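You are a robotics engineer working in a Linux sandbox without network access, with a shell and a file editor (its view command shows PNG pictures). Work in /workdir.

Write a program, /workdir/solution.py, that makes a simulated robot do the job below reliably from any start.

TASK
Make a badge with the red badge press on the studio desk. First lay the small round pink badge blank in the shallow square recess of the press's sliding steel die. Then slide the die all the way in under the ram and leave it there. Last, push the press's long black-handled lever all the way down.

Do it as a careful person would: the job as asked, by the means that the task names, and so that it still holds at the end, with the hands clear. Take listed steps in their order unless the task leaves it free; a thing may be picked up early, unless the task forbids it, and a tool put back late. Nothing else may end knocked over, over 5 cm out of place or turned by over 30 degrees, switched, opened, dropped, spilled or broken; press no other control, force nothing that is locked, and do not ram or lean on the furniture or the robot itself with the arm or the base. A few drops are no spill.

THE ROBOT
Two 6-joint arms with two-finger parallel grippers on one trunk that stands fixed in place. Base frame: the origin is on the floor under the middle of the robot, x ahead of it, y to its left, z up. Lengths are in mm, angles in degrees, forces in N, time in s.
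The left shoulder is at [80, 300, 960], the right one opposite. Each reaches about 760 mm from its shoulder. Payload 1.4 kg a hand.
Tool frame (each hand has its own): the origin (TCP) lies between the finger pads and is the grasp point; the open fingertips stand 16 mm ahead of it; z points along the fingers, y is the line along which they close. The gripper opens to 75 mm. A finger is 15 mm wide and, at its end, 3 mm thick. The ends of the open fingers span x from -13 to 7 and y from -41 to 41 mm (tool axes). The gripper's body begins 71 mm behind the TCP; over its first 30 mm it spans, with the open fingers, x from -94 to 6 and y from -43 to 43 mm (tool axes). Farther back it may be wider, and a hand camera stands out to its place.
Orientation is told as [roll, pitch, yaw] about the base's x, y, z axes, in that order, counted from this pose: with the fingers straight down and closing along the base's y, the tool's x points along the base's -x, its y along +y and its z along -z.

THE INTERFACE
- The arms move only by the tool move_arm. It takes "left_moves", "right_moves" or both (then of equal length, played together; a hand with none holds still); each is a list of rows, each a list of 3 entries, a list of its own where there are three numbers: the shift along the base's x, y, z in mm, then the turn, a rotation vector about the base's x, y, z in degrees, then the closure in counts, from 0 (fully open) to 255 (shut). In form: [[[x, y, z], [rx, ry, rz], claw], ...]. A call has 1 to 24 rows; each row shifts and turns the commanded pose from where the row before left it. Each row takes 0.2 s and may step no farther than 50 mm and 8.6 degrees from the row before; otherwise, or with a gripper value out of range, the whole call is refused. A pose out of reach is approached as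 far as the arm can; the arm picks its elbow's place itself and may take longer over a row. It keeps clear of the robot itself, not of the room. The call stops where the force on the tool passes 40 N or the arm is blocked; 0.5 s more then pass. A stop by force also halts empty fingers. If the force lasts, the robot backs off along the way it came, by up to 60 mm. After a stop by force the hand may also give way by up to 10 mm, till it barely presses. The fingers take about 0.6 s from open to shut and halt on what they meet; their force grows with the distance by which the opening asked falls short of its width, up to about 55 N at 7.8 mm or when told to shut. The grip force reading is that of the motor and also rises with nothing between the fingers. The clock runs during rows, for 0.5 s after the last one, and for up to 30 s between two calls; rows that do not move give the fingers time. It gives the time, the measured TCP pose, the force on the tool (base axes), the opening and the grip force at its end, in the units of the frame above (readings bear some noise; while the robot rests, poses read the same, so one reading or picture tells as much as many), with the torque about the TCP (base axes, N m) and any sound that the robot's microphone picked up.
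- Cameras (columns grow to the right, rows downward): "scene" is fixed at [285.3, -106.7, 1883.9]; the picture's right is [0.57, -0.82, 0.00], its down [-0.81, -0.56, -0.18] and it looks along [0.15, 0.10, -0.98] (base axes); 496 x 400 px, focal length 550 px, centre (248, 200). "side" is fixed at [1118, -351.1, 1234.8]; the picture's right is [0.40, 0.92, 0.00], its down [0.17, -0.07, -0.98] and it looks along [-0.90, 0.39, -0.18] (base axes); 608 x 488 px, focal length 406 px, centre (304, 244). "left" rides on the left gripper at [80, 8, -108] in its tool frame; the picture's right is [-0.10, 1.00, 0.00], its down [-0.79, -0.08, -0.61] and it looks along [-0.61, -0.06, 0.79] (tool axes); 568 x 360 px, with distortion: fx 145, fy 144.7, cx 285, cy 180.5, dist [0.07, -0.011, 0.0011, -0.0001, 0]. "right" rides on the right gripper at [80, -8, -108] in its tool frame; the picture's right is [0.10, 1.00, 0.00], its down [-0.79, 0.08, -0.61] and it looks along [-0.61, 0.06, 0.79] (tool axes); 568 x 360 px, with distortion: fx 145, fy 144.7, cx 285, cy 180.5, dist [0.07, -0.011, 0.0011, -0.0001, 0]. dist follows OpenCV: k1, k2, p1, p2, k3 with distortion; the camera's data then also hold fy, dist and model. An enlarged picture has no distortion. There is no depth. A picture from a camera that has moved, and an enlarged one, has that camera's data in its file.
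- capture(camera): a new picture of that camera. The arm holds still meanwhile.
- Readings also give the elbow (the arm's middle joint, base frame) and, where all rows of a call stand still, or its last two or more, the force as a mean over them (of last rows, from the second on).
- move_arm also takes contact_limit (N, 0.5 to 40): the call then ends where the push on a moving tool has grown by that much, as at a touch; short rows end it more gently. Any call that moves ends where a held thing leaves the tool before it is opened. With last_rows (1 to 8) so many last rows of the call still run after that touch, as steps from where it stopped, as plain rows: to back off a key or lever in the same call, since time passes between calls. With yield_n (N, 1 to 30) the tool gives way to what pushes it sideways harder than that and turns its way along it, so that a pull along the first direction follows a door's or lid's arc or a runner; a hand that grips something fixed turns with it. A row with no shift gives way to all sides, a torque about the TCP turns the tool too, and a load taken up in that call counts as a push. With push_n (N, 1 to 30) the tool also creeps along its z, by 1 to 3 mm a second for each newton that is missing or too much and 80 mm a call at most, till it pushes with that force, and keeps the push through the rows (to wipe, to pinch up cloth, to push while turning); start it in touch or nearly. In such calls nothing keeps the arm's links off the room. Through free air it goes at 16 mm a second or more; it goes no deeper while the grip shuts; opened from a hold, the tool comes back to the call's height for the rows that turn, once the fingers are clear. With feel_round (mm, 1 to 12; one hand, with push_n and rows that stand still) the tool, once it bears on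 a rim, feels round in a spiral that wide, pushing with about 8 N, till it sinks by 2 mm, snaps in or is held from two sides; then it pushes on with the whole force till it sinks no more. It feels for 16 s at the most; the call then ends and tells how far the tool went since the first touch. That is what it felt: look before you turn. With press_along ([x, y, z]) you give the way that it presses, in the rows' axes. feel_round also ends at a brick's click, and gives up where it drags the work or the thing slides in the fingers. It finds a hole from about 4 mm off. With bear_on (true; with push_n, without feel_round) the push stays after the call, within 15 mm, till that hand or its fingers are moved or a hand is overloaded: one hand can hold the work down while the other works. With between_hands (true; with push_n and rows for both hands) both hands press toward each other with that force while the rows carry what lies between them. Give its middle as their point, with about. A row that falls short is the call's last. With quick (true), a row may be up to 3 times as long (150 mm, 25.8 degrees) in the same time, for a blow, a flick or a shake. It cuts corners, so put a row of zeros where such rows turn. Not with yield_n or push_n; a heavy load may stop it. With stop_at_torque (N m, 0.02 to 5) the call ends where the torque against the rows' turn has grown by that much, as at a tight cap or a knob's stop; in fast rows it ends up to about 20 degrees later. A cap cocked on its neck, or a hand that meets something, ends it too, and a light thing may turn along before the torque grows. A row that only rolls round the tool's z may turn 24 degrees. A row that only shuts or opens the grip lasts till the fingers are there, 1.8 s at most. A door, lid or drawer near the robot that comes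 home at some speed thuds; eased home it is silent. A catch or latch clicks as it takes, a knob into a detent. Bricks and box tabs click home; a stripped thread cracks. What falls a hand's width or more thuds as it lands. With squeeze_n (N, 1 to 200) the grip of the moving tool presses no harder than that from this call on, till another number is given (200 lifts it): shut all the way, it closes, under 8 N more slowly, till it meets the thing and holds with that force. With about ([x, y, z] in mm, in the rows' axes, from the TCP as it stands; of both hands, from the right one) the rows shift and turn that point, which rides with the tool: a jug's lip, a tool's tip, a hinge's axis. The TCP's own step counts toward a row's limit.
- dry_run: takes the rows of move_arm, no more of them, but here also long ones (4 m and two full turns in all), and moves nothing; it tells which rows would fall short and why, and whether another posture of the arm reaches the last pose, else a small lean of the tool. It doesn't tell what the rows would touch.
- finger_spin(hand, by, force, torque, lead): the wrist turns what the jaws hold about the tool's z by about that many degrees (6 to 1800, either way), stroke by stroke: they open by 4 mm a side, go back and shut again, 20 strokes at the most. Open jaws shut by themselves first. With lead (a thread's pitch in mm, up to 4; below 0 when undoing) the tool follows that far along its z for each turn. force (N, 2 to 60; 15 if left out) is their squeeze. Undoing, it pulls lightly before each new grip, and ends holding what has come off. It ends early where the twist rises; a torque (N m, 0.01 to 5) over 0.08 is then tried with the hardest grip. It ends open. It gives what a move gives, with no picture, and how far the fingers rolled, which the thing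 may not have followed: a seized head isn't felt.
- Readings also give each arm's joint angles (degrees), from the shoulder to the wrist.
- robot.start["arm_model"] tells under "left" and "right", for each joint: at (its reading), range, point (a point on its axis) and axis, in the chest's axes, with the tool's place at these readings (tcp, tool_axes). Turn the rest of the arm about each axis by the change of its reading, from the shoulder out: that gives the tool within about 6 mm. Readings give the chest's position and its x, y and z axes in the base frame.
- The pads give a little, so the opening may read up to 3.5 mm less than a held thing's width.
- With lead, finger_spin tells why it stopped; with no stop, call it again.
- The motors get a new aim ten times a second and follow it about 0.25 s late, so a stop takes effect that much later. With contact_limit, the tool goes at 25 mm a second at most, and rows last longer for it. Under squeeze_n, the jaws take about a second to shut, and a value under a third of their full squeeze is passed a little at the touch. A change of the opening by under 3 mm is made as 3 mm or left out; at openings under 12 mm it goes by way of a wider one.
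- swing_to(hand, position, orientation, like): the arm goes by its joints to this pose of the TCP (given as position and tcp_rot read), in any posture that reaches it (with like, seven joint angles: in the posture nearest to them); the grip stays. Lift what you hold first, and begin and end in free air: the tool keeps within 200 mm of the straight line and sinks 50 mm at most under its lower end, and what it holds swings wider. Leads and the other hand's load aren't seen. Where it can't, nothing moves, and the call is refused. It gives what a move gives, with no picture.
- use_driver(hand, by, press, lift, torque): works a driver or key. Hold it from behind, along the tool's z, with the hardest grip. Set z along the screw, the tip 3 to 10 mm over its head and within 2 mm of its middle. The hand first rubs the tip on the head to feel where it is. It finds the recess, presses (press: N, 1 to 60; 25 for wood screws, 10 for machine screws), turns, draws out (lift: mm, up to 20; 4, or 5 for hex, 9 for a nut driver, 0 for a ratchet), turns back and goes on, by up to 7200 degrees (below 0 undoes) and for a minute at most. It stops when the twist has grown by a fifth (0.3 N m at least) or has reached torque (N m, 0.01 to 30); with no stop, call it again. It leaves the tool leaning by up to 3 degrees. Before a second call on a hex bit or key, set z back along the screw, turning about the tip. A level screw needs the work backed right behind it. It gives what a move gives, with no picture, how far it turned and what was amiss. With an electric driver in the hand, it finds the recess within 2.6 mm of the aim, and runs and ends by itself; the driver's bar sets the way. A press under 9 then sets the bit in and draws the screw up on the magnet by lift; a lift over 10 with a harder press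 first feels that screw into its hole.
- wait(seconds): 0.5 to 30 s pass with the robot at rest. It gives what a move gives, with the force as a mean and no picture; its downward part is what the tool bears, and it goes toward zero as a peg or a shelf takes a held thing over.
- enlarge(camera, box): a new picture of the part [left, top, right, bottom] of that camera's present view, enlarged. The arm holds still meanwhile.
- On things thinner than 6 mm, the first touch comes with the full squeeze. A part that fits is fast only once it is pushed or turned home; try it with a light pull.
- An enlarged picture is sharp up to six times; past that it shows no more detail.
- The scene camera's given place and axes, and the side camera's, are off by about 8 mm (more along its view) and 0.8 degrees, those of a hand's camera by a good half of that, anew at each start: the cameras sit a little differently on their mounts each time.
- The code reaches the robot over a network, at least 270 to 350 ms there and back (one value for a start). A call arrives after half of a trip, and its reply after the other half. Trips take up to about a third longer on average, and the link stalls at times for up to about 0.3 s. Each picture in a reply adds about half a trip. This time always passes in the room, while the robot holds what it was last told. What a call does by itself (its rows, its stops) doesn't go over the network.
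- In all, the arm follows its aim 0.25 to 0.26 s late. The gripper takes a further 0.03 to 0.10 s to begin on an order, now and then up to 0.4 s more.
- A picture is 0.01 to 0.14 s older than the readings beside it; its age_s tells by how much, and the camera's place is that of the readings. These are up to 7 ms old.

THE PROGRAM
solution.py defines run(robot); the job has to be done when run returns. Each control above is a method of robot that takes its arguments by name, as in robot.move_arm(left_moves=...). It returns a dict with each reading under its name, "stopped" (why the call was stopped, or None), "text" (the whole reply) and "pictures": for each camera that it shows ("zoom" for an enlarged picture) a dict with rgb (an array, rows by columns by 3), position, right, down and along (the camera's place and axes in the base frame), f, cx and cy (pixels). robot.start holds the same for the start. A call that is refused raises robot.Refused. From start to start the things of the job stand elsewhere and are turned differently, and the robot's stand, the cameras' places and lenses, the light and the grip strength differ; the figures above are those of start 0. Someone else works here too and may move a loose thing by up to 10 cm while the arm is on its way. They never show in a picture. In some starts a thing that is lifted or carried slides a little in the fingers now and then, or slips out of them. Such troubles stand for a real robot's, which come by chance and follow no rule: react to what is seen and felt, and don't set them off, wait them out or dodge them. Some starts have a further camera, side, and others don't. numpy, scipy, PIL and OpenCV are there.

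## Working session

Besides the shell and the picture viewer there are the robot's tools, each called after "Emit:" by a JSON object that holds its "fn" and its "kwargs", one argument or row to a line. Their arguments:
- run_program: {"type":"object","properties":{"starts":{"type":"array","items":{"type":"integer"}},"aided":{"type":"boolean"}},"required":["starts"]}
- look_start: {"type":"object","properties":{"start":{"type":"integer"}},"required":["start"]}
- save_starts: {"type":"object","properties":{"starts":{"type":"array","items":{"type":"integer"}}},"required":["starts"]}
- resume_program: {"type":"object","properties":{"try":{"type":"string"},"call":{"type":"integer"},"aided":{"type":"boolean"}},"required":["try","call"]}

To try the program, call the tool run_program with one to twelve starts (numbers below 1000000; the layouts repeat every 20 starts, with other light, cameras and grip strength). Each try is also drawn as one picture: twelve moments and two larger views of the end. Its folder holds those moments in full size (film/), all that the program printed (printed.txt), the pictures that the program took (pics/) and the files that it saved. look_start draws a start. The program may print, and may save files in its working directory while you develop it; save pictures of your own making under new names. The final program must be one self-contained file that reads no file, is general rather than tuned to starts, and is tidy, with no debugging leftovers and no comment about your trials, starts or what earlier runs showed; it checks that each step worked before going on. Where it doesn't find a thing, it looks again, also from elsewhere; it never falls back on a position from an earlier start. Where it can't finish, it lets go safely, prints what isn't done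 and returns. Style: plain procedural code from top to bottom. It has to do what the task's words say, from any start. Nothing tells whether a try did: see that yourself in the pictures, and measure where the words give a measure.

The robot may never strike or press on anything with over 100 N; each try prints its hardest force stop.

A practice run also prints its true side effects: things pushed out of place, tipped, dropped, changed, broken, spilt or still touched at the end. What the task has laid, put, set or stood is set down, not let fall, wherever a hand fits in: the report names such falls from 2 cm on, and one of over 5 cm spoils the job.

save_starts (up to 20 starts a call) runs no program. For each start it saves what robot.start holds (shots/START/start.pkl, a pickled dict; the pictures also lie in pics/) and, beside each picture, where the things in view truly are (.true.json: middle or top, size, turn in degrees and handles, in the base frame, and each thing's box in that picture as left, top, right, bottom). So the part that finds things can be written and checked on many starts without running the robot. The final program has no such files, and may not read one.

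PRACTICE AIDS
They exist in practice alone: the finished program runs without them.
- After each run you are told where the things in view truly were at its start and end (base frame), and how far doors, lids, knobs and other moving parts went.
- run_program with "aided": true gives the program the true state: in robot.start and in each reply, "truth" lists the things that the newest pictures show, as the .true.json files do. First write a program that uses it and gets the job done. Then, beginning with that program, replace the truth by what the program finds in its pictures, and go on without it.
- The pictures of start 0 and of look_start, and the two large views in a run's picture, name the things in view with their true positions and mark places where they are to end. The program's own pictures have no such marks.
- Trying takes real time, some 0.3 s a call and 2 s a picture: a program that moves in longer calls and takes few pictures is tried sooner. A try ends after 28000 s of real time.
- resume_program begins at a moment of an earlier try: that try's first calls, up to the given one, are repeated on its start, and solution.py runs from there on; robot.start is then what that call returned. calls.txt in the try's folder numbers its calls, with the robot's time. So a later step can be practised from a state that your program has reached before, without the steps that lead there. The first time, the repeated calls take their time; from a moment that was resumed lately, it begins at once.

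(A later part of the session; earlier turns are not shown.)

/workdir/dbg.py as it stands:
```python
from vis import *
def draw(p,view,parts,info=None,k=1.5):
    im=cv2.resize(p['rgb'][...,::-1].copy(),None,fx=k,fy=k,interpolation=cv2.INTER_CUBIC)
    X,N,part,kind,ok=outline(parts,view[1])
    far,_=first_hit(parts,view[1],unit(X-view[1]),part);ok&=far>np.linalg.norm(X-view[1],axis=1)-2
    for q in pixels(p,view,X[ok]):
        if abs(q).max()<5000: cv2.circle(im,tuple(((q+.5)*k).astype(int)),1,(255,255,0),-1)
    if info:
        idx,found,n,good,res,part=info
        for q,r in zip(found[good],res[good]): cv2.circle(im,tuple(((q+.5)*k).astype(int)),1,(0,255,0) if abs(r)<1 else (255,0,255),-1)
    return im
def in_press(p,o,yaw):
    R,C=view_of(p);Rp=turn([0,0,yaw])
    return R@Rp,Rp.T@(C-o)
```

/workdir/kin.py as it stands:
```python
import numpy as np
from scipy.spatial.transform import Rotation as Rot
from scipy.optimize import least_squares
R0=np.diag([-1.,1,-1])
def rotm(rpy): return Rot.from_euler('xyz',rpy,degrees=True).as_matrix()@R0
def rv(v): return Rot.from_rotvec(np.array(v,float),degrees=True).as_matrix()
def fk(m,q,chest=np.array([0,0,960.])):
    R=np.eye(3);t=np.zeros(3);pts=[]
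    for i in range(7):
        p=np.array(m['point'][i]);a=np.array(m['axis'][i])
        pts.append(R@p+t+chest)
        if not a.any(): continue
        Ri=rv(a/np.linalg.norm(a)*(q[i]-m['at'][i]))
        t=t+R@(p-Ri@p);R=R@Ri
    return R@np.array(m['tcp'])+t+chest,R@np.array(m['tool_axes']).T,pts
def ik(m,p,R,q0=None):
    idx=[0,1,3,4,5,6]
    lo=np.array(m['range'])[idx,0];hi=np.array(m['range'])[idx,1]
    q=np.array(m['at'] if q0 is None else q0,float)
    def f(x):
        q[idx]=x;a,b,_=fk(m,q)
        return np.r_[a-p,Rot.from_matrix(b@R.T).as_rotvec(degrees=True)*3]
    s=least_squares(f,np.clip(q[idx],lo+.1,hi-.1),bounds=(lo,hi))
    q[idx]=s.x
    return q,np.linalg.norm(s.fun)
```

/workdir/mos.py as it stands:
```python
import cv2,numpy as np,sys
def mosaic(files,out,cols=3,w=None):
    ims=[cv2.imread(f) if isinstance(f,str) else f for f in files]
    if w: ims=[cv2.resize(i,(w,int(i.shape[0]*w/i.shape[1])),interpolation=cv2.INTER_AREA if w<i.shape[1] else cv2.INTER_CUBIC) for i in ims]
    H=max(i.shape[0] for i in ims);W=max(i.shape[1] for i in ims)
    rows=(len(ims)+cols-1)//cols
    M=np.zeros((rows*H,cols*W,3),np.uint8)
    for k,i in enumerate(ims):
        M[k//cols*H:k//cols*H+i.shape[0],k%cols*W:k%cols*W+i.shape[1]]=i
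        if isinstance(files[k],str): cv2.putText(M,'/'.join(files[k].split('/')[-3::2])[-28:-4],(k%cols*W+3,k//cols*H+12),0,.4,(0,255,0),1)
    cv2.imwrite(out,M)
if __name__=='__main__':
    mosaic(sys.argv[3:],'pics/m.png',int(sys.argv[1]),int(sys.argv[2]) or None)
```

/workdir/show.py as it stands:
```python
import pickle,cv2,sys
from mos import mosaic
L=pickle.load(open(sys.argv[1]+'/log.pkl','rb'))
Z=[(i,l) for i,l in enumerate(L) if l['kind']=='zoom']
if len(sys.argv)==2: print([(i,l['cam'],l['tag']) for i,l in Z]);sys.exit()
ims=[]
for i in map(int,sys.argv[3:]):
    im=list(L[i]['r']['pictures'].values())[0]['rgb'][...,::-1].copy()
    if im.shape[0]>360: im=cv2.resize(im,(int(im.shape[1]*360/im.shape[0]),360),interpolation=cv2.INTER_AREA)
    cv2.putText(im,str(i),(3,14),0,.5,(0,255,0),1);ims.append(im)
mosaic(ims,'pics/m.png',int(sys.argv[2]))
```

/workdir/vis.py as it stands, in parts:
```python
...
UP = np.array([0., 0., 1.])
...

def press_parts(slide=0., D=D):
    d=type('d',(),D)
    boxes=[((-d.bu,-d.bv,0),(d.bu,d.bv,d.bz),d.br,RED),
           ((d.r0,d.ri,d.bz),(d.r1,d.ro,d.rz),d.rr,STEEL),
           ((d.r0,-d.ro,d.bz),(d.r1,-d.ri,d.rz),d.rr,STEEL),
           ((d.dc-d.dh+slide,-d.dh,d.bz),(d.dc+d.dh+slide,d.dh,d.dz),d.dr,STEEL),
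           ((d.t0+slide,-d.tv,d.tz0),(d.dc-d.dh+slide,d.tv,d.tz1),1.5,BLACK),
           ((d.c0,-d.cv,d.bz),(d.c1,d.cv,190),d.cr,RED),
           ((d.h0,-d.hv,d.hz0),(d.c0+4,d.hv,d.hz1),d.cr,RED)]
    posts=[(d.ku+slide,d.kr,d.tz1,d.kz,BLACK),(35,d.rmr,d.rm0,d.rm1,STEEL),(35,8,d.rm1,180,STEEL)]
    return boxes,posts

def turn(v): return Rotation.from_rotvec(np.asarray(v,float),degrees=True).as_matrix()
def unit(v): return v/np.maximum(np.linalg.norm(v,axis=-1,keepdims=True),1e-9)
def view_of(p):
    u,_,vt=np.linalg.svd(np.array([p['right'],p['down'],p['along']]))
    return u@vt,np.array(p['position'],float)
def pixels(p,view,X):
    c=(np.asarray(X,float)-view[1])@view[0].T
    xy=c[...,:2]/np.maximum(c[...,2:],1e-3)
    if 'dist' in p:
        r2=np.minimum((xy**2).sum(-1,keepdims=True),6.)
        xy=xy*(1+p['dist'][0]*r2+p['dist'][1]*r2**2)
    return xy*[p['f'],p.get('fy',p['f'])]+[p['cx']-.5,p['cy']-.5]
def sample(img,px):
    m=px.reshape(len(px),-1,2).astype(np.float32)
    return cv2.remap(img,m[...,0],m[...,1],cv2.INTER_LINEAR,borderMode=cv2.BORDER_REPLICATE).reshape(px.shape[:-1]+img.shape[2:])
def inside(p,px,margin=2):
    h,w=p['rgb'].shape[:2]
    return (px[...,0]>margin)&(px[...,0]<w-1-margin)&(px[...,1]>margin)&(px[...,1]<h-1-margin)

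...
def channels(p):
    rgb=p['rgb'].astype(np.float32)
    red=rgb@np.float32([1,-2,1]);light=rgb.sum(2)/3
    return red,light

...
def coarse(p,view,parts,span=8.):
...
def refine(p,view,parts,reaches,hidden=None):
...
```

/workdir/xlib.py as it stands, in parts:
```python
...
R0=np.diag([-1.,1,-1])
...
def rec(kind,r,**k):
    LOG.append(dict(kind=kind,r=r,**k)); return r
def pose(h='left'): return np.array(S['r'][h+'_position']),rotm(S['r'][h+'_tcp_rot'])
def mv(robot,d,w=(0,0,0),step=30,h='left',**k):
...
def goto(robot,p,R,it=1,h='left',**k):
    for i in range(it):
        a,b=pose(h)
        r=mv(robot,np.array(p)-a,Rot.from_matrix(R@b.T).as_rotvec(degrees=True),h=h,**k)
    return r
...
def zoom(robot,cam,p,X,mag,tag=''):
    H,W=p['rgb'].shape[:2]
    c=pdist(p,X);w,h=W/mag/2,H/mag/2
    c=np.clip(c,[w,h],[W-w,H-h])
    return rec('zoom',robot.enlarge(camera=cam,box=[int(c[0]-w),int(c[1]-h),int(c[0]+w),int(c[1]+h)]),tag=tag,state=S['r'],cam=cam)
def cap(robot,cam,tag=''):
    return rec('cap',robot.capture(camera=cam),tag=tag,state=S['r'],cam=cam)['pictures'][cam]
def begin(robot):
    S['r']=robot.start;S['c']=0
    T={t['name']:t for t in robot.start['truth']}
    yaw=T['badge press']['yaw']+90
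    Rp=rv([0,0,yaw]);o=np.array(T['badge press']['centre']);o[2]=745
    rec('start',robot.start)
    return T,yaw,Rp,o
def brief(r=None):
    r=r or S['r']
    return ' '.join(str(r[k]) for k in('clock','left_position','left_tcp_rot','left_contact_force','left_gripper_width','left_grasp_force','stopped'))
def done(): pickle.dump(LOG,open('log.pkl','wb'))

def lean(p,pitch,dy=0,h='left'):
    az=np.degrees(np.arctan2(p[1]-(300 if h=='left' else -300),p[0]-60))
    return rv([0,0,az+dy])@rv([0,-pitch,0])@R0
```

```bash
cd /workdir; cat >> vis.py <<'E'

RING=16.3
def frame_of(normal):
    a=unit(np.cross([0,1.,0],normal));return np.array([a,np.cross(normal,a),normal])
def circle(centre,normal,radius,angles):
    a,b,_=frame_of(normal)
    return centre+np.multiply.outer(radius,np.outer(np.cos(angles),a)+np.outer(np.sin(angles),b))

def fit_ring(p,view,centre,normal,reaches=(2.,1.5,1.),firm=.02):
    """Fits the blank's printed ring. Returns its middle, its normal and the share of the ring that was seen."""
    red=p['rgb'][...,0].astype(np.float32)
    angles=np.linspace(0,2*np.pi,120,endpoint=False)
    prior=normal
    for reach in reaches:
        s=np.arange(-reach-1.5,reach+1.51,.1)
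        grid=pixels(p,view,circle(centre,normal,RING+s,angles)).transpose(1,0,2)
        prof=cv2.GaussianBlur(sample(red,grid),(0,0),3,sigmaY=.7)
        left,mid,right=prof[:,:-30],prof[:,15:-15],prof[:,30:]
        depth=(np.minimum(left,right)-mid)/(np.minimum(left,right)+10)
        j=np.argmax(depth,1)+15;r=np.arange(len(j))
        j=j-4+np.argmin(prof[r[:,None],j[:,None]+np.arange(-4,5)],1)
        a,b,c=prof[r,j-2],prof[r,j],prof[r,j+2]
        at=RING+s[j]+.2*np.clip((a-c)/np.maximum(2*(a-2*b+c),1e-6),-1,1)
        good=(depth.max(1)>.05)&inside(p,grid).all(1)
        if good.sum()<20: return centre,normal,0.,None
        found=pixels(p,view,centre+at[:,None]*circle(0,normal,1.,angles))[good]
        t=unit(pixels(p,view,circle(centre,normal,RING,angles+.01))-pixels(p,view,circle(centre,normal,RING,angles)))[good]
        side=frame_of(normal)[:2]
        def miss(x):
            n=turn(x[3:]@side)@normal
            d=pixels(p,view,circle(centre+x[:3],n,RING,angles[good]))-found
            return np.r_[d[:,0]*t[:,1]-d[:,1]*t[:,0],np.degrees(n-prior)*firm,x[:3]*.02]
        fit=least_squares(miss,np.zeros(5),loss='cauchy',f_scale=max(reach-.6,.4))
        centre,normal=centre+fit.x[:3],turn(fit.x[3:]@side)@normal
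    res=fit.fun[:-6]
    return centre,normal,(np.abs(res)<.8).sum()/len(angles),(found,res)
E
cat > t2.py <<'E'
import pickle
from dbg import *
import vis
Dd,G=pickle.load(open('ba.pkl','rb'))
for g in G:
    for p in g['pics']:
        for B in ([556,42,749],[644,19,749]):
            b=turn([0,0,45])@(np.array(B)-[558.6,-134.3,745])
            if not inside(p,pixels(p,g['v'],b),20): continue
            c,n,q,info=fit_ring(p,g['v'],b,UP,(4,3,2,1.5,1),firm=1)
            if q>.3:
                ray=c-g['v'][1];k=(4-g['v'][1][2])/ray[2]
                print(g['v'][1].round(),round(p['f']),c.round(2),np.degrees(n[:2]).round(1),round(q,2),'ring if z=4:',round(RING*k,2),np.abs(info[1]).mean().round(2))
L=pickle.load(open('runs/005_start0/log.pkl','rb'))
for i in (3,8,12):
    p=L[i]['r']['pictures']['zoom'];v=view_of(p)
    red,light=channels(p);m=cv2.GaussianBlur(red/(light+25),(0,0),2)>.35
    n_,lab,st,cen=cv2.connectedComponentsWithStats(cv2.morphologyEx(m.astype(np.uint8),cv2.MORPH_CLOSE,np.ones((15,15))))
    k=1+np.argmin(np.linalg.norm(cen[1:]-[270,180],axis=1));ray=v[0].T@np.r_[(cen[k]-[p['cx'],p['cy']])/p['f'],1];b=v[1]+ray*(749-v[1][2])/ray[2]
    c,n,q,info=fit_ring(p,v,b,UP,(4,3,2,1.5,1))
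    print(i,c.round(2),np.degrees(n[:2]).round(1),q,np.abs(info[1]).mean().round(2))
    s=np.arange(14,21.5,.5);pr=sample(p['rgb'].astype(np.float32),pixels(p,v,circle(c,n,s,np.linspace(0,6.28,100)))).mean(1)
    print(' '.join('%.1f:%d,%d,%d'%(a,*b) for a,b in zip(s,pr)))
E
python3 t2.py
```

```text
[-192. -173. 1156.] 1427 [-125.15  135.02  -39.29] [0.1 0. ] 1.0 ring if z=4: 15.71 0.06
[-315.   -3.  263.] 270 [-119.93  128.41   -5.53] [-0.  -0.2] 1.0 ring if z=4: 15.72 0.03
[-259.   -1.  258.] 266 [-121.96  128.29   -5.66] [-0.2 -0.2] 1.0 ring if z=4: 15.7 0.04
[-284.  -11.  195.] 296 [-39.32 176.35  -2.45] [ 0.  -0.2] 0.59 ring if z=4: 15.77 0.06
[-223.  -12.  165.] 296 [-41.59 176.61  -1.58] [-0.1 -0.2] 0.9 ring if z=4: 15.76 0.05
[-217.  -45.  107.] 294 [-4.09e+01  1.79e+02  1.20e-01] [-0.4 -0.4] 0.52 ring if z=4: 15.71 0.08
[ -54. -252.  212.] 874 [-48.28 186.6   -3.36] [ 0.  -0.2] 1.0 ring if z=4: 15.74 0.03
3 [568.15  69.55 697.11] [-0.2 -0.6] 1.0 0.03
14.0:159,98,88 14.5:160,98,88 15.0:160,100,90 15.5:147,98,89 16.0:70,39,31 16.5:58,30,22 17.0:136,90,81 17.5:161,102,92 18.0:161,98,88 18.5:161,98,88 19.0:160,99,88 19.5:157,103,92 20.0:130,88,70 20.5:109,70,43 21.0:115,74,40
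8 [564.58  41.43 739.67] [ 1.  -0.4] 1.0 0.05
14.0:133,82,80 14.5:134,82,80 15.0:133,83,80 15.5:119,77,74 16.0:60,38,35 16.5:50,31,27 17.0:112,72,69 17.5:134,84,81 18.0:135,83,80 18.5:135,83,80 19.0:135,83,80 19.5:132,85,79 20.0:120,85,72 20.5:109,74,49 21.0:109,70,40
12 [ 6.2144e+02 -2.1000e-01  6.7648e+02] [-26. -12.] 0.31666666666666665 1.35
14.0:118,74,72 14.5:118,75,72 15.0:117,75,72 15.5:110,71,68 16.0:97,62,59 16.5:90,57,54 17.0:92,59,56 17.5:97,62,59 18.0:101,64,61 18.5:106,67,64 19.0:112,71,68 19.5:119,75,72 20.0:123,78,74 20.5:126,80,75 21.0:127,85,78
```

```bash
cd /workdir; python3 - <<'E'
s=open('vis.py').read()
s=s.replace('RING=16.3','RING=15.72')
s=s.replace("\ndef press_parts","D.update(bz=16,br=4,r0=-130.1,r1=70.5,ro=44.15,ri=36.4,rz=24,dh=33.65,dc=-80.15,dz=39.95,t0=-142.2,tv=11.7,tz0=28,tz1=38,ku=-135.15,kr=7.8,kz=61.9,c0=81,c1=125,cv=21.7,h0=15.3,hv=21.9,hz0=115.6,hz1=150)\ndef press_parts",1)
open('vis.py','w').write(s)
E
cat xlib.py > solution.py; cat >> solution.py <<'E'
def run(robot):
    T,yaw,Rp,o=begin(robot)
    W=lambda u,v,z:o+Rp@np.array([u,v,z],float)
    cup=W(-80,0,40);P=robot.start['pictures']
    R=lean(cup,36)
    goto(robot,W(-200,120,170),R)
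    goto(robot,W(-110,0,130),R)
    goto(robot,W(-80,0,85),R,it=2)
    p=cap(robot,'left')
    rng=np.random.default_rng(0);Z=[0,0,0]
    def rows(ds,tag):
        S['r']=rec('fine',robot.move_arm(left_moves=[[list(map(float,d)),Z,0] for d in ds]),tag=tag,d=np.sum(ds,0))
    for mode in ('plain','dither','same'):
        at=np.zeros(3)
        for k in range(8):
            t=rng.uniform(-1.5,1.5,3);d=t-at;at=t
            if mode=='plain': rows([d],mode)
            if mode=='dither':
                e=Rp@np.array([.6,.7,.7]);a=[0,8,-6,4.5,-3,2,-1,0]
                rows([d]+[e*(y-x) for x,y in zip(a,a[1:])]+[Z],mode)
            if mode=='same':
                e=Rp@np.array([-8,8,8.])
                rows([d+e,Z,-e/2,-e/4,-e/4,Z],mode)
            zoom(robot,'left',p,W(-50,0,30),2.6,mode)
        rows([-at],'back')
    # die
    goto(robot,W(-135,0,110),lean(W(-20,0,45),46),it=2)
    S['c']=100
    goto(robot,W(-140,8,62),lean(W(-20,0,45),46),it=3)
    p=cap(robot,'left');zoom(robot,'left',p,W(-135,0,50),3,'knob');zoom(robot,'side',P['side'],W(-135,0,70),4,'knob')
    S['c']=255;mv(robot,Z);print('grip',brief())
    for k in range(14):
        r=mv(robot,Rp@[10,0,0],step=5);T={t['name']:t for t in r['truth']}
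        print((Rp.T@(r['left_position']-o)).round(1),(Rp.T@r['left_contact_force']).round(0),r['left_tcp_rot'],r['left_gripper_width'],T['badge press die']['now'],r['stopped'],[k for k in r if 'sound' in k or 'hear' in k])
        if r['stopped']: break
    zoom(robot,'side',P['side'],W(-20,0,70),4,'in')
    mv(robot,Rp@[-10,0,0]);S['c']=100;mv(robot,Z);mv(robot,Rp@[-60,0,30])
    goto(robot,W(-200,0,150),lean(cup,50))
    goto(robot,W(-150,0,430),lean(cup,80),it=2)
    goto(robot,W(-15,5,410),lean(cup,80),it=2)
    zoom(robot,'side',P['side'],W(-30,0,380),3,'lever');p=cap(robot,'left');zoom(robot,'left',p,W(-30,0,380),2,'lever')
    last=W(-15,5,410)
    for a in range(55,-16,-5):
        q=W(102-231*np.cos(np.radians(a))+15,5,190+231*np.sin(np.radians(a))+10)
        r=mv(robot,q-last,step=7);last=q;T={t['name']:t for t in r['truth']}
        print(a,(Rp.T@(q-o)).round(0),(Rp.T@(r['left_position']-o)).round(1),(Rp.T@r['left_contact_force']).round(0),r['left_tcp_rot'],T['badge press lever']['now'],r['stopped'],[k for k in r if 'sound' in k or 'hear' in k])
        if a in(30,0): zoom(robot,'side',P['side'],q,3,'lever')
        if r['stopped']: break
    r=mv(robot,[0,0,80]);T={t['name']:t for t in r['truth']};print(T['badge press lever']['now'])
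    done()
E
```

```text
(no output)
```

Emit:
{"fn": "run_program", "kwargs": {
  "starts": [0],
  "aided": true
}}

```text
start 0: the program ran to its end; ended at 124 s after 104 calls; force stops 0; side effects: none; picture: runs/006_start0/film.png
truly, at the start (base frame, mm): badge blank middle [556.0, 42.0, 747.0], turned 167.0 degrees; badge press die cup top [502.0, -78.0, 782.0], turned -135.0 degrees; badge press die middle [499.0, -75.0, 774.0], slid to 0.0 (shut 0.0, open 115.0); badge press lever middle [558.0, -133.0, 1084.0], turned to -0.0 degrees (shut 0.0, open 55.0); plectrum middle [354.0, -126.0, 746.0], turned -135.0 degrees; badge press ram middle [583.0, -159.0, 845.0], slid to 0.0 (shut 0.0, open 29.0); badge press middle [559.0, -134.0, 840.0], turned -135.0 degrees; near monitor speaker middle [799.0, 279.0, 960.0], turned -14.0 degrees; speaker wedge middle [793.0, 254.0, 781.0], turned -14.0 degrees; space bar middle [768.0, -474.0, 764.0], slid to -0.0 (shut 0.0, open 2.0); keyboard pitch wheel middle [752.0, -56.0, 804.0], turned to -0.0 degrees (shut -40.0, open 40.0); keyboard modulation wheel middle [767.0, -71.0, 804.0], turned to -0.0 degrees (shut -40.0, open 40.0); c two key middle [784.0, -93.0, 798.0], slid to -0.0 (shut 0.0, open 9.0); d two key middle [796.0, -116.0, 798.0], slid to -0.0 (shut 0.0, open 9.0)
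truly, at the end (base frame, mm): badge blank middle [556.0, 42.0, 747.0], turned 167.0 degrees; badge press die cup top [583.0, -159.0, 782.0], turned -135.0 degrees; badge press die middle [580.0, -156.0, 774.0], slid to 114.9 (shut 0.0, open 115.0); badge press lever middle [558.0, -133.0, 1084.0], turned to -0.0 degrees (shut 0.0, open 55.0); plectrum middle [354.0, -126.0, 746.0], turned -135.0 degrees; badge press ram middle [583.0, -159.0, 845.0], slid to 0.0 (shut 0.0, open 29.0); badge press middle [559.0, -134.0, 840.0], turned -135.0 degrees; keyboard pitch wheel middle [752.0, -56.0, 804.0], turned to -0.0 degrees (shut -40.0, open 40.0); space bar middle [768.0, -474.0, 764.0], slid to -0.0 (shut 0.0, open 2.0); keyboard modulation wheel middle [767.0, -71.0, 804.0], turned to -0.0 degrees (shut -40.0, open 40.0); c two key middle [784.0, -93.0, 798.0], slid to -0.0 (shut 0.0, open 9.0); d two key middle [796.0, -116.0, 798.0], slid to -0.0 (shut 0.0, open 9.0)
truly, parts that move: badge press die slides from 0 (shut) to 115 (open) mm: 0 at the start, 0 to 115 on the way, 114.9 at the end; badge press lever turns from 0 (shut) to 55 (open) degrees: -0 at the start, -0 to 24.7 on the way, -0 at the end; badge press ram slides from 0 (shut) to 29 (open) mm: 0 at the start, 0 to 13 on the way, 0 at the end; space bar slides from 0 (shut) to 2 (open) mm: -0 at the start, -0 to -0 on the way, -0 at the end; keyboard pitch wheel turns from -40 (shut) to 40 (open) degrees: -0 at the start, -0 to -0 on the way, -0 at the end; keyboard modulation wheel turns from -40 (shut) to 40 (open) degrees: -0 at the start, -0 to -0 on the way, -0 at the end; c two key slides from 0 (shut) to 9 (open) mm: -0 at the start, -0 to -0 on the way, -0 at the end; d two key slides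 from 0 (shut) to 9 (open) mm: -0 at the start, -0 to -0 on the way, -0 at the end
grip 74.5 [462.6, -31.8, 803.9] [-0.5, -45.8, -41.5] [-1.1, 0.7, 0.8] 15.6 54.8 None
[-135.5    4.1   59.2] [-7. -2.  2.] [-0.4, -45.1, -41.7] 15.6 5.0 None []
[-125.3    4.1   59.2] [-10.  -1.   2.] [-0.3, -45.0, -41.8] 15.6 15.2 None []
[-115.5    4.2   59.2] [-10.  -2.   2.] [-0.3, -45.0, -41.8] 15.6 24.9 None []
[-105.4    4.2   59.3] [-12.  -1.   2.] [-0.3, -45.0, -41.9] 15.6 34.8 None []
[-95.2   4.4  59.4] [-9. -2.  2.] [-0.3, -45.0, -41.9] 15.6 45.0 None []
[-85.3   4.7  59.7] [-8. -2.  2.] [-0.3, -45.0, -42.0] 15.6 55.0 None []
[-76.9   3.7  59.7] [-11.  -1.   2.] [-0.3, -45.0, -42.0] 15.6 63.3 None []
[-66.4   4.5  59.8] [-12.  -1.   3.] [-0.3, -44.9, -42.0] 15.6 73.9 None []
[-55.8   4.9  60. ] [-9. -2.  2.] [-0.3, -45.0, -42.0] 15.6 84.4 None []
[-45.7   4.7  60.1] [-6. -1.  1.] [-0.2, -45.0, -42.0] 15.6 94.6 None []
[-35.7   4.9  60.2] [-10.  -2.   2.] [-0.2, -44.9, -42.1] 15.6 104.5 None []
[-26.8   4.9  60.3] [-10.  -2.   2.] [-0.2, -45.0, -42.1] 15.6 113.4 None []
[-24.6   4.9  60.6] [-15.  -1.   3.] [-0.2, -43.0, -42.0] 15.6 115.0 None []
[-23.8   4.5  60.5] [-21.  -2.   6.] [-0.1, -40.6, -42.0] 15.2 115.0 None []
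OOR left 94.7 [544.7, -113.7, 806.5] [-0.1, -42.3, -42.3] [-1.5, -0.1, -1.1] 45.2 0.1 None
55 [-15.   5. 389.] [-11.2   4.9 394.6] [4. 0. 3.] [0.2, -80.9, -40.8] -0.0 None []
50 [-31.   5. 377.] [-23.8   5.2 390.3] [13.  0.  5.] [0.8, -82.7, -41.3] 2.3 None []
45 [-46.   5. 363.] [-38.3   4.1 382. ] [12.  1.  5.] [1.8, -83.6, -42.3] 5.5 None []
40 [-60.   5. 348.] [-51.3   4.9 372.5] [7. 1. 4.] [2.6, -84.4, -43.1] 8.9 None []
35 [-72.   5. 332.] [-61.9   5.1 362.5] [11. -0.  4.] [3.4, -85.4, -44.0] 12.4 None []
30 [-83.   5. 316.] [-72.    4.8 351.6] [5. 0. 3.] [5.5, -86.4, -46.1] 15.8 None []
25 [-92.   5. 298.] [-78.7   4.2 343.2] [7. 1. 4.] [12.0, -88.1, -52.7] 18.2 None []
20 [-100.    5.  279.] [-86.5   4.2 332.9] [7. 1. 3.] [41.4, -89.2, -82.0] 21.2 None []
15 [-106.    5.  260.] [-91.    4.3 325.4] [ 6. -1.  6.] [154.3, -88.6, 165.0] 23.1 None []
10 [-110.    5.  240.] [-94.7   4.  319.2] [ 2. -1.  7.] [168.1, -86.9, 151.1] 24.7 None []
5 [-113.    5.  220.] [-94.1   3.6 338. ] [ 1. -1.  2.] [175.2, -79.8, 144.0] -0.0 stopped in row 3 (left hand): the arm was blocked (hand on something outside); the commanded pose is now the measured one []
-0.0
```

```bash
cd /workdir; python3 show.py runs/006_start0 | cut -c560-; python3 - <<'E'
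import pickle
L=pickle.load(open('runs/006_start0/log.pkl','rb'))
for i,l in enumerate(L):
    if l['kind']=='move' and i>84: r=l['r'];print(i,r['left_position'],r['left_joint angles'],r['left_contact_force'],r['left_ft_torque'],r['left_gripper_width'])
Z=[i for i,l in enumerate(L) if l['kind']=='zoom'][-7:];print(Z)
import os;os.system('python3 show.py runs/006_start0 3 '+' '.join(map(str,Z[1:]))+'; cp pics/m.png pics/m2.png; python3 mos.py 3 0 runs/006_start0/film/09* runs/006_start0/film/1*')
import cv2,numpy as np
from mos import mosaic
a=cv2.imread('pics/m2.png');b=cv2.imread('pics/m.png');b=cv2.resize(b,(a.shape[1],b.shape[0]*a.shape[1]//b.shape[1]));cv2.imwrite('pics/m.png',np.vstack([a,b]))
E
```

```text
ft', 'knob'), (64, 'side', 'knob'), (80, 'side', 'in'), (89, 'side', 'lever'), (91, 'left', 'lever'), (98, 'side', 'lever')]
85 [454.5, -25.7, 1172.8] [39.3, 2.6, 0.0, 93.6, 3.5, 89.3, 0.1] [1.4, -0.5, -0.7] [0.03, 0.05, -0.04] 45.2
86 [452.4, -26.9, 1177.4] [39.6, 2.6, 0.0, 92.5, 4.7, 89.5, 0.0] [-1.9, 1.9, -2.9] [-0.03, -0.04, -0.07] 45.2
87 [550.5, -119.5, 1162.2] [40.5, 35.2, 0.0, 53.0, 11.0, 89.9, 0.1] [-8.3, 8.1, -6.0] [0.0, -0.03, -0.05] 45.2
88 [552.4, -119.8, 1156.8] [40.4, 36.3, 0.0, 51.4, 12.6, 89.8, 0.0] [1.6, -1.1, 1.0] [0.04, 0.05, -0.01] 45.2
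92 [554.6, -122.6, 1139.6] [40.5, 35.1, 0.0, 58.3, 5.7, 89.9, -0.1] [2.7, -2.4, 3.0] [0.02, 0.02, 0.0] 45.2
93 [545.9, -113.5, 1135.3] [40.4, 30.4, 0.0, 68.4, -1.6, 89.9, -0.1] [9.2, -8.9, 4.9] [0.1, 0.09, 0.01] 45.2
94 [534.8, -104.0, 1127.0] [40.4, 26.4, 0.0, 77.1, -7.1, 89.9, -0.2] [9.4, -7.5, 4.6] [0.05, 0.08, -0.05] 45.2
95 [526.2, -94.3, 1117.5] [40.1, 23.2, 0.0, 84.6, -12.3, 89.7, -0.3] [6.0, -4.6, 3.9] [0.06, -0.02, -0.02] 45.2
96 [518.8, -86.6, 1107.5] [40.0, 20.9, 0.0, 91.0, -17.3, 89.4, -0.3] [7.8, -7.9, 4.2] [0.03, 0.04, 0.01] 45.2
97 [511.5, -79.7, 1096.6] [39.9, 19.1, 0.0, 97.1, -22.6, 89.2, -0.4] [3.5, -3.2, 3.0] [0.05, 0.05, -0.01] 45.2
99 [506.3, -75.4, 1088.2] [39.9, 18.2, 0.0, 101.9, -28.1, 89.2, -0.4] [5.9, -4.4, 3.6] [0.01, -0.02, -0.03] 45.2
100 [500.8, -69.9, 1077.9] [39.8, 17.4, 0.0, 106.6, -33.4, 89.1, -0.5] [5.2, -4.1, 3.3] [0.05, -0.01, -0.05] 45.2
101 [497.7, -66.6, 1070.4] [39.7, 17.5, 0.0, 110.3, -39.0, 89.0, -0.6] [3.5, -4.5, 6.0] [0.06, -0.04, -0.02] 45.2
102 [494.9, -64.2, 1064.2] [39.7, 17.9, 0.0, 113.3, -44.2, 88.9, -0.6] [1.1, -2.3, 6.9] [0.05, 0.01, 0.0] 45.2
103 [495.0, -64.9, 1083.0] [39.7, 18.8, 0.0, 115.0, -54.0, 88.9, -0.7] [0.0, -1.6, 1.7] [-0.11, -0.11, 0.0] 45.2
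104 [495.2, -64.5, 1132.4] [39.7, 13.2, 0.0, 105.4, -34.4, 88.8, -0.6] [-0.8, 0.0, -2.2] [-0.08, -0.09, -0.06] 45.2
[55, 63, 64, 80, 89, 91, 98]
```

View /workdir/pics/m.png

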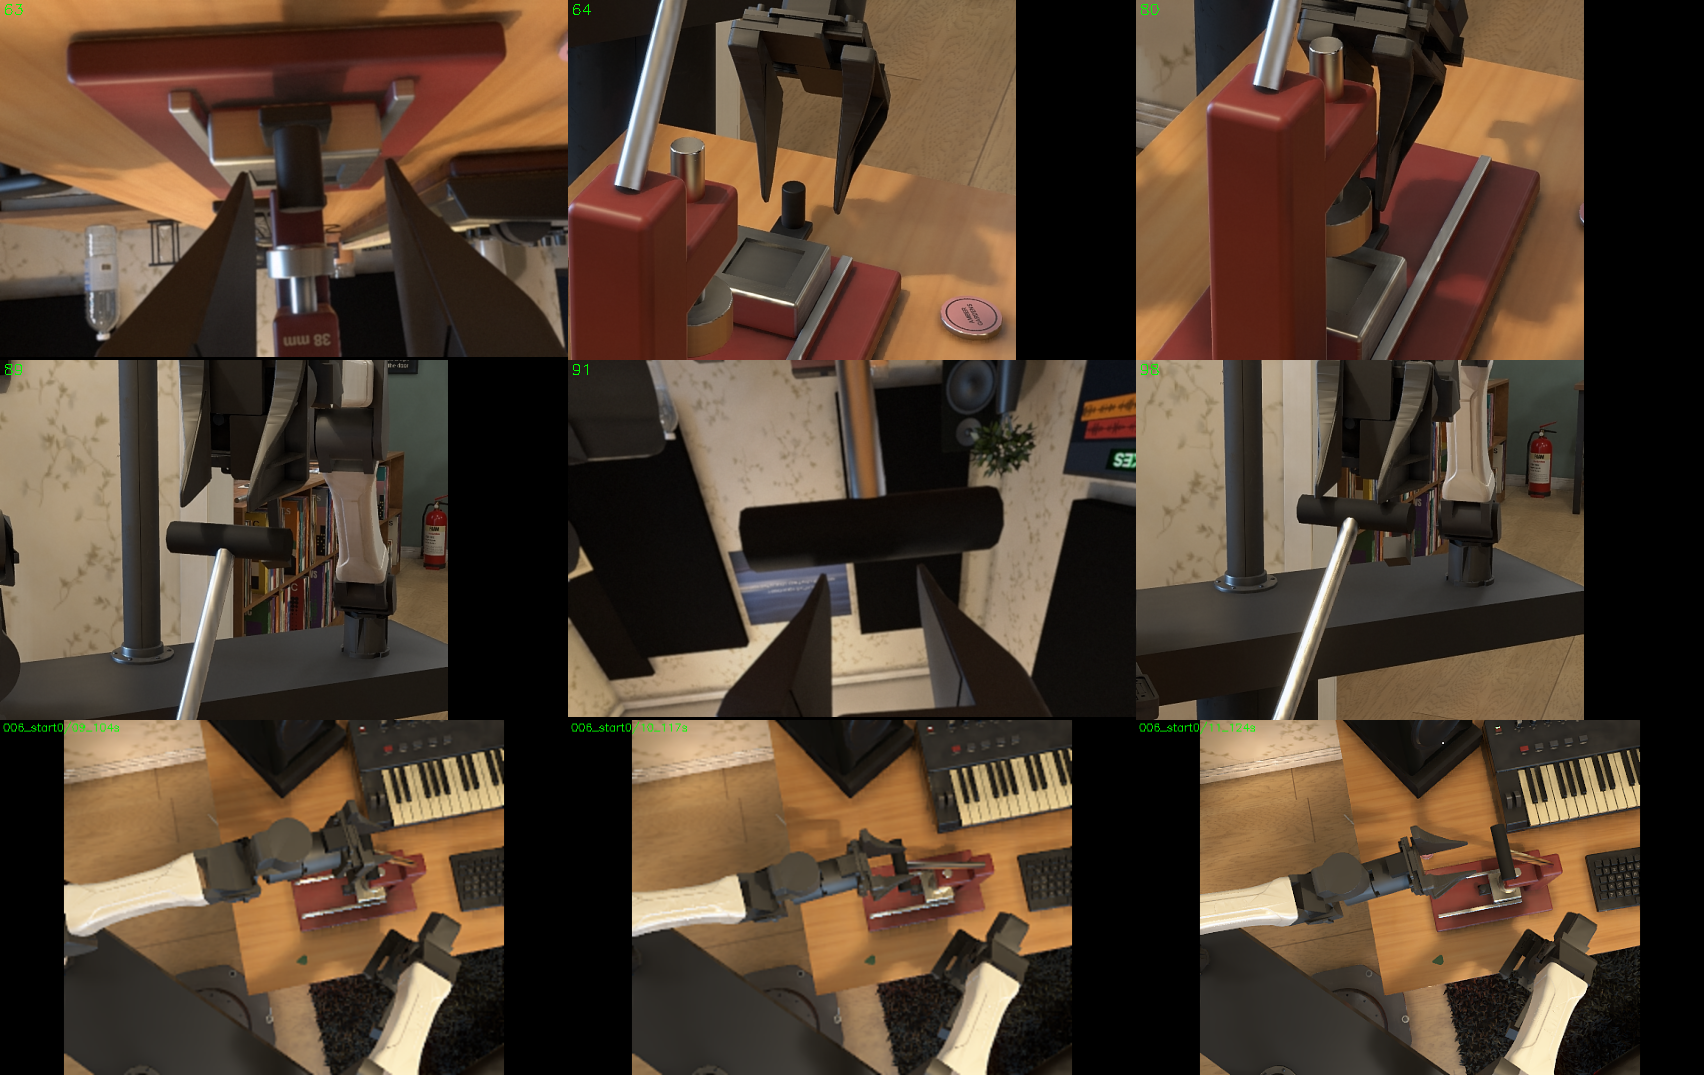

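```bash
cd /workdir; cat > t3.py <<'E'
import pickle
from dbg import *
from kin import fk,ik,rotm,rv
np.set_printoptions(suppress=True,linewidth=200)
L=pickle.load(open('runs/006_start0/log.pkl','rb'));m=L[0]['r']['arm_model']['left']
o=np.array([558.6,-134.3,745]);Rp=rv([0,0,-45])
c=np.array(L[88]['r']['left_position']);R=rotm(L[88]['r']['left_tcp_rot'])
for l in L[92:103]:
    if l['kind']!='move':continue
    c=c+l['d'];r=l['r'];q=np.array(r['left_joint angles']);qc,e=ik(m,c,R,q)
    p,_,pts=fk(m,q);F=np.array(r['left_contact_force']);M=np.array(r['left_ft_torque']);ax=rv([0,0,-q[0]])@[0,1,0]
    print((qc-q)[[1,3,4]].round(1),[round(float((np.cross(p-pts[i],F)/1000+M)@ax),2) for i in(1,3,4)])
v=None;acc=np.zeros(3);rows={}
for l in L:
    if l['kind']=='fine': acc+=l['d']
    if l['kind']=='zoom' and l['tag'] in('plain','dither','same'):
        p=l['r']['pictures']['zoom'];v0=in_press(p,o,-45);parts=press_parts()
        v,sc=coarse(p,v0,parts,5) if v is None else (v,0)
        v,q,info=refine(p,v,parts,[12,8,5,3])
        tip=np.array([0,0,16.]);r=l['state'];tr=Rp.T@(r['left_position']+rotm(r['left_tcp_rot'])@tip-o)
        tt=v[1]+v[0].T@v0[0]@(tr-v0[1])
        rows.setdefault(l['tag'],[]).append(np.r_[tr-Rp.T@acc,tt-tr,q,Rotation.from_matrix(v[0].T@v0[0]).as_rotvec(degrees=True)])
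for k,a in rows.items(): print(k);print(np.round(a,2));print('sd',np.std(a[1:],0).round(2))
E
python3 t3.py
```

```text
[-0.6  0.8  0.9] [-1.21, -1.54, -0.96]
[-0.8  1.1  2.6] [-0.65, -2.9, -1.95]
[-0.6  1.2  3.2] [-0.67, -2.98, -1.83]
[-0.4  1.4  3.7] [-1.09, -2.51, -1.4]
[-0.4  1.8  4.2] [-0.75, -3.08, -1.64]
[-0.1  1.7  5. ] [-0.99, -1.92, -0.92]
[-0.   2.3  5.9] [-1.1, -2.65, -1.25]
[0.6 2.3 6.7] [-1.03, -2.43, -1.08]
[1.2 2.6 7.7] [-2.69, -3.61, -1.66]
[2.1 2.9 8.2] [-3.5, -3.52, -1.7]
plain
[[-71.     0.88  72.4   -5.15  -4.15   2.09   0.89   0.55  -0.9    2.07]
 [-68.15   1.25  70.4   -5.14  -4.34   1.86   0.88   0.56  -0.87   2.09]
 [-69.51   0.51  71.11  -5.1   -4.73   2.06   0.88   0.57  -0.88   2.06]
 [-70.02  -0.23  72.63  -5.11  -4.96   2.03   0.89   0.54  -0.89   2.05]
 [-70.79   1.17  71.27  -5.45  -4.06   2.09   0.89   0.55  -0.9    2.07]
 [-69.33   0.57  69.1   -5.01  -4.59   1.68   0.87   0.54  -0.87   2.05]
 [-70.52   0.68  70.34  -5.1   -4.37   1.77   0.88   0.54  -0.88   2.07]
 [-69.55   0.59  68.58  -5.14  -4.52   1.76   0.89   0.54  -0.87   2.05]]
sd [0.81 0.45 1.26 0.13 0.27 0.15 0.01 0.01 0.01 0.01]
dither
[[-70.01  -0.59  67.13  -5.06  -5.17   1.8    0.88   0.57  -0.88   2.01]
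 [-69.86  -1.01  69.07  -4.93  -6.06   1.7    0.88   0.57  -0.89   1.99]
 [-71.98  -0.26  65.97  -4.93  -5.18   1.68   0.88   0.63  -0.88   2.02]
 [-72.59  -0.27  64.91  -4.98  -5.46   1.81   0.88   0.6   -0.86   2.01]
 [-71.67  -0.33  63.34  -4.92  -5.2    1.76   0.87   0.6   -0.85   2.03]
 [-69.06   0.14  68.76  -5.18  -5.11   1.66   0.87   0.57  -0.86   2.04]
 [-71.54   0.12  67.1   -5.24  -5.44   1.79   0.88   0.6   -0.89   2.01]
 [-70.38   0.15  69.54  -5.17  -4.94   1.71   0.88   0.57  -0.88   2.05]]
sd [1.18 0.38 2.16 0.13 0.34 0.05 0.   0.02 0.02 0.02]
same
[[-71.37   2.08  72.58  -5.03  -4.42   2.2    0.88   0.58  -0.9    2.08]
 [-69.44   2.02  74.95  -5.16  -4.2    2.16   0.9    0.5   -0.91   2.12]
 [-69.65   2.49  74.15  -5.21  -4.36   2.1    0.89   0.53  -0.91   2.08]
 [-68.06   2.55  75.4   -5.13  -4.27   2.23   0.9    0.52  -0.91   2.11]
 [-69.46   2.89  74.05  -5.19  -4.14   2.1    0.89   0.54  -0.89   2.08]
 [-70.35   1.86  73.89  -5.42  -4.25   1.95   0.9    0.51  -0.92   2.08]
 [-69.64   1.95  75.73  -5.06  -4.09   2.14   0.89   0.53  -0.9    2.09]
 [-70.98   2.4   74.82  -5.25  -4.24   2.06   0.89   0.54  -0.89   2.12]]
sd [0.83 0.35 0.65 0.1  0.08 0.08 0.   0.01 0.01 0.02]
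```

```bash
cd /workdir; cat xlib.py > solution.py; cat >> solution.py <<'E'
def run(robot):
    T,yaw,Rp,o=begin(robot)
    W=lambda u,v,z:o+Rp@np.array([u,v,z],float)
    U=lambda p:Rp.T@(np.array(p)-o)
    cup=W(-80,0,40);P=robot.start['pictures'];Z=[0,0,0]
    out=open('out.txt','w')
    def ori(pitch,roll): return rv([0,0,yaw])@rv([0,-pitch,0])@R0@rv([0,0,roll])
    def lever():return {t['name']:t for t in S['r']['truth']}['badge press lever']['now']
    goto(robot,W(-230,100,200),lean(cup,50))
    for name,roll,p0,p1,v,deep,sq in (('V1',0,75,62,5,22,0),('V2',90,68,35,-24,0,20),('V3',90,68,110,-24,0,200)):
        S['c']=100 if roll==0 else 40
        R=ori(p0,roll);H=W(-30,v+4,378)
        if roll==0: H=H-R@[18,0,-deep]
        goto(robot,H-R[:,2]*100+[0,0,25*(roll==0)],R,it=2)
        p=cap(robot,'left',name);zoom(robot,'left',p,W(-30,0,150),1.5,name)
        goto(robot,H+[0,0,20*(roll==0)],R,it=2)
        if roll==0: goto(robot,H,R)
        else:
            S['c']=255;mv(robot,Z,squeeze_n=sq)
        print(name,brief(),file=out)
        zoom(robot,'side',P['side'],H,3,name)
        cmd=pose()[0];e0=None;path=[pose()]
        for k in range(24):
            a,b=pose();x=U(a)-[102,0,190];e=np.degrees(np.arctan2(x[2],-x[0]));e0=e0 or e
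            t=W(102,0,190)+Rp@rv([0,-5,0])@x
            r=goto(robot,t,ori(p0+(p1-p0)*min((e0-e+5)/55,1),roll),step=7);cmd=cmd+t-a
            a,b=pose()
            print(k,'lev',lever(),U(a).round(0),'lag',(Rp.T@(cmd-a)).round(0),'pitch',np.degrees(np.arccos(-b[2,2])).round(0),'F',(Rp.T@r['left_contact_force']).round(0),r['left_joint angles'][4],r['left_gripper_width'],r['stopped'] and r['stopped'][:60],[x for x in r['text'].split('\n') if not x.startswith(('left_','right_','chest','clock','left joints'))],file=out,flush=True)
            if r['stopped'] or (lever()>54.5 and np.linalg.norm(a-path[-1][0])<3): break
            path.append(pose())
        zoom(robot,'side',P['side'],a,3,name)
        for a,b in path[::-3]+path[:1]: goto(robot,a,b)
        S['c']=40;mv(robot,Z)
        if roll==0: mv(robot,[0,0,30])
        mv(robot,-R[:,2]*90)
    done()
E
```

```text
(no output)
```

Emit:
{"fn": "run_program", "kwargs": {
  "starts": [0],
  "aided": true
}}

```text
start 0: the program ran to its end; ended at 132 s after 104 calls; force stops 0; side effects: badger die was not taken as far as it goes; picture: runs/007_start0/film.png
truly, at the start (base frame, mm): badge blank middle [556.0, 42.0, 747.0], turned 167.0 degrees; badge press die cup top [502.0, -78.0, 782.0], turned -135.0 degrees; badge press die middle [499.0, -75.0, 774.0], slid to 0.0 (shut 0.0, open 115.0); badge press lever middle [558.0, -133.0, 1084.0], turned to -0.0 degrees (shut 0.0, open 55.0); plectrum middle [354.0, -126.0, 746.0], turned -135.0 degrees; badge press ram middle [583.0, -159.0, 845.0], slid to 0.0 (shut 0.0, open 29.0); badge press middle [559.0, -134.0, 840.0], turned -135.0 degrees; near monitor speaker middle [799.0, 279.0, 960.0], turned -14.0 degrees; speaker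 wedge middle [793.0, 254.0, 781.0], turned -14.0 degrees; space bar middle [768.0, -474.0, 764.0], slid to -0.0 (shut 0.0, open 2.0); keyboard pitch wheel middle [752.0, -56.0, 804.0], turned to -0.0 degrees (shut -40.0, open 40.0); keyboard modulation wheel middle [767.0, -71.0, 804.0], turned to -0.0 degrees (shut -40.0, open 40.0); c two key middle [784.0, -93.0, 798.0], slid to -0.0 (shut 0.0, open 9.0); d two key middle [796.0, -116.0, 798.0], slid to -0.0 (shut 0.0, open 9.0)
truly, at the end (base frame, mm): badge blank middle [556.0, 42.0, 747.0], turned 167.0 degrees; badge press die cup top [502.0, -78.0, 782.0], turned -135.0 degrees; badge press die middle [499.0, -75.0, 774.0], slid to 0.0 (shut 0.0, open 115.0); badge press lever middle [558.0, -133.0, 1084.0], turned to -0.0 degrees (shut 0.0, open 55.0); plectrum middle [354.0, -126.0, 746.0], turned -135.0 degrees; badge press ram middle [583.0, -159.0, 845.0], slid to 0.0 (shut 0.0, open 29.0); badge press middle [559.0, -134.0, 840.0], turned -135.0 degrees; space bar middle [768.0, -474.0, 764.0], slid to -0.0 (shut 0.0, open 2.0); keyboard pitch wheel middle [752.0, -56.0, 804.0], turned to -0.0 degrees (shut -40.0, open 40.0); keyboard modulation wheel middle [767.0, -71.0, 804.0], turned to -0.0 degrees (shut -40.0, open 40.0); c two key middle [784.0, -93.0, 798.0], slid to -0.0 (shut 0.0, open 9.0); d two key middle [796.0, -116.0, 798.0], slid to -0.0 (shut 0.0, open 9.0)
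truly, parts that move: badge press die slides from 0 (shut) to 115 (open) mm: 0 at the start, 0 to 0 on the way, 0 at the end; badge press lever turns from 0 (shut) to 55 (open) degrees: -0 at the start, -0 to 39.9 on the way, -0 at the end; badge press ram slides from 0 (shut) to 29 (open) mm: 0 at the start, 0 to 21 on the way, 0 at the end; space bar slides from 0 (shut) to 2 (open) mm: -0 at the start, -0 to -0 on the way, -0 at the end; keyboard pitch wheel turns from -40 (shut) to 40 (open) degrees: -0 at the start, -0 to -0 on the way, -0 at the end; keyboard modulation wheel turns from -40 (shut) to 40 (open) degrees: -0 at the start, -0 to -0 on the way, -0 at the end; c two key slides from 0 (shut) to 9 (open) mm: -0 at the start, -0 to -0 on the way, -0 at the end; d two key slides from 0 (shut) to 9 (open) mm: -0 at the start, -0 to -0 on the way, -0 at the end
OOR left 103.5 [456.0, -67.1, 995.7] [101.4, -0.1, -135.1] [12.4, -9.2, 6.7] 23.8 54.6 None
OOR left 104.5 [455.8, -67.2, 994.7] [101.6, -0.1, -135.1] [11.4, -9.7, 5.5] 23.8 55.5 None
OOR left 105.5 [455.7, -67.1, 994.2] [101.7, -0.1, -135.1] [11.6, -7.9, 4.2] 23.8 55.1 None
OOR left 106.5 [455.8, -66.7, 994.0] [101.7, -0.1, -135.1] [10.9, -9.0, 5.3] 23.8 55.2 None
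OOR left 107.6 [455.7, -66.7, 993.6] [101.8, -0.1, -135.1] [10.7, -8.3, 4.8] 23.8 55.0 None
OOR left 108.6 [455.3, -66.7, 993.1] [101.9, -0.1, -135.1] [11.2, -8.4, 6.5] 23.8 54.9 None
OOR left 109.6 [455.4, -66.7, 992.4] [102.0, -0.1, -135.1] [9.6, -7.0, 6.7] 23.8 55.6 None
OOR left 110.6 [455.4, -66.6, 992.0] [102.1, -0.1, -135.0] [8.5, -6.2, 6.2] 23.8 55.1 None
OOR left 111.6 [455.2, -66.5, 991.7] [102.1, -0.2, -134.9] [9.6, -6.2, 5.2] 23.8 54.8 None
OOR left 112.6 [455.2, -66.6, 991.5] [102.1, -0.2, -134.8] [9.0, -5.6, 7.0] 23.8 54.7 None
OOR left 113.7 [455.3, -66.6, 991.4] [102.1, -0.2, -134.8] [8.3, -5.3, 8.1] 23.8 54.6 None
OOR left 114.7 [455.2, -66.8, 991.1] [102.1, -0.2, -134.7] [4.8, -3.3, 11.0] 23.8 55.2 None
OOR left 115.7 [455.0, -66.7, 991.0] [102.0, -0.3, -134.3] [6.5, -5.1, 8.1] 23.8 55.6 None
OOR left 116.7 [455.1, -66.9, 990.4] [102.0, -0.3, -134.2] [4.3, -1.1, 11.9] 23.8 55.1 None
OOR left 117.7 [455.1, -66.9, 990.4] [102.0, -0.3, -134.2] [3.2, -2.5, 10.9] 23.8 55.0 None
```

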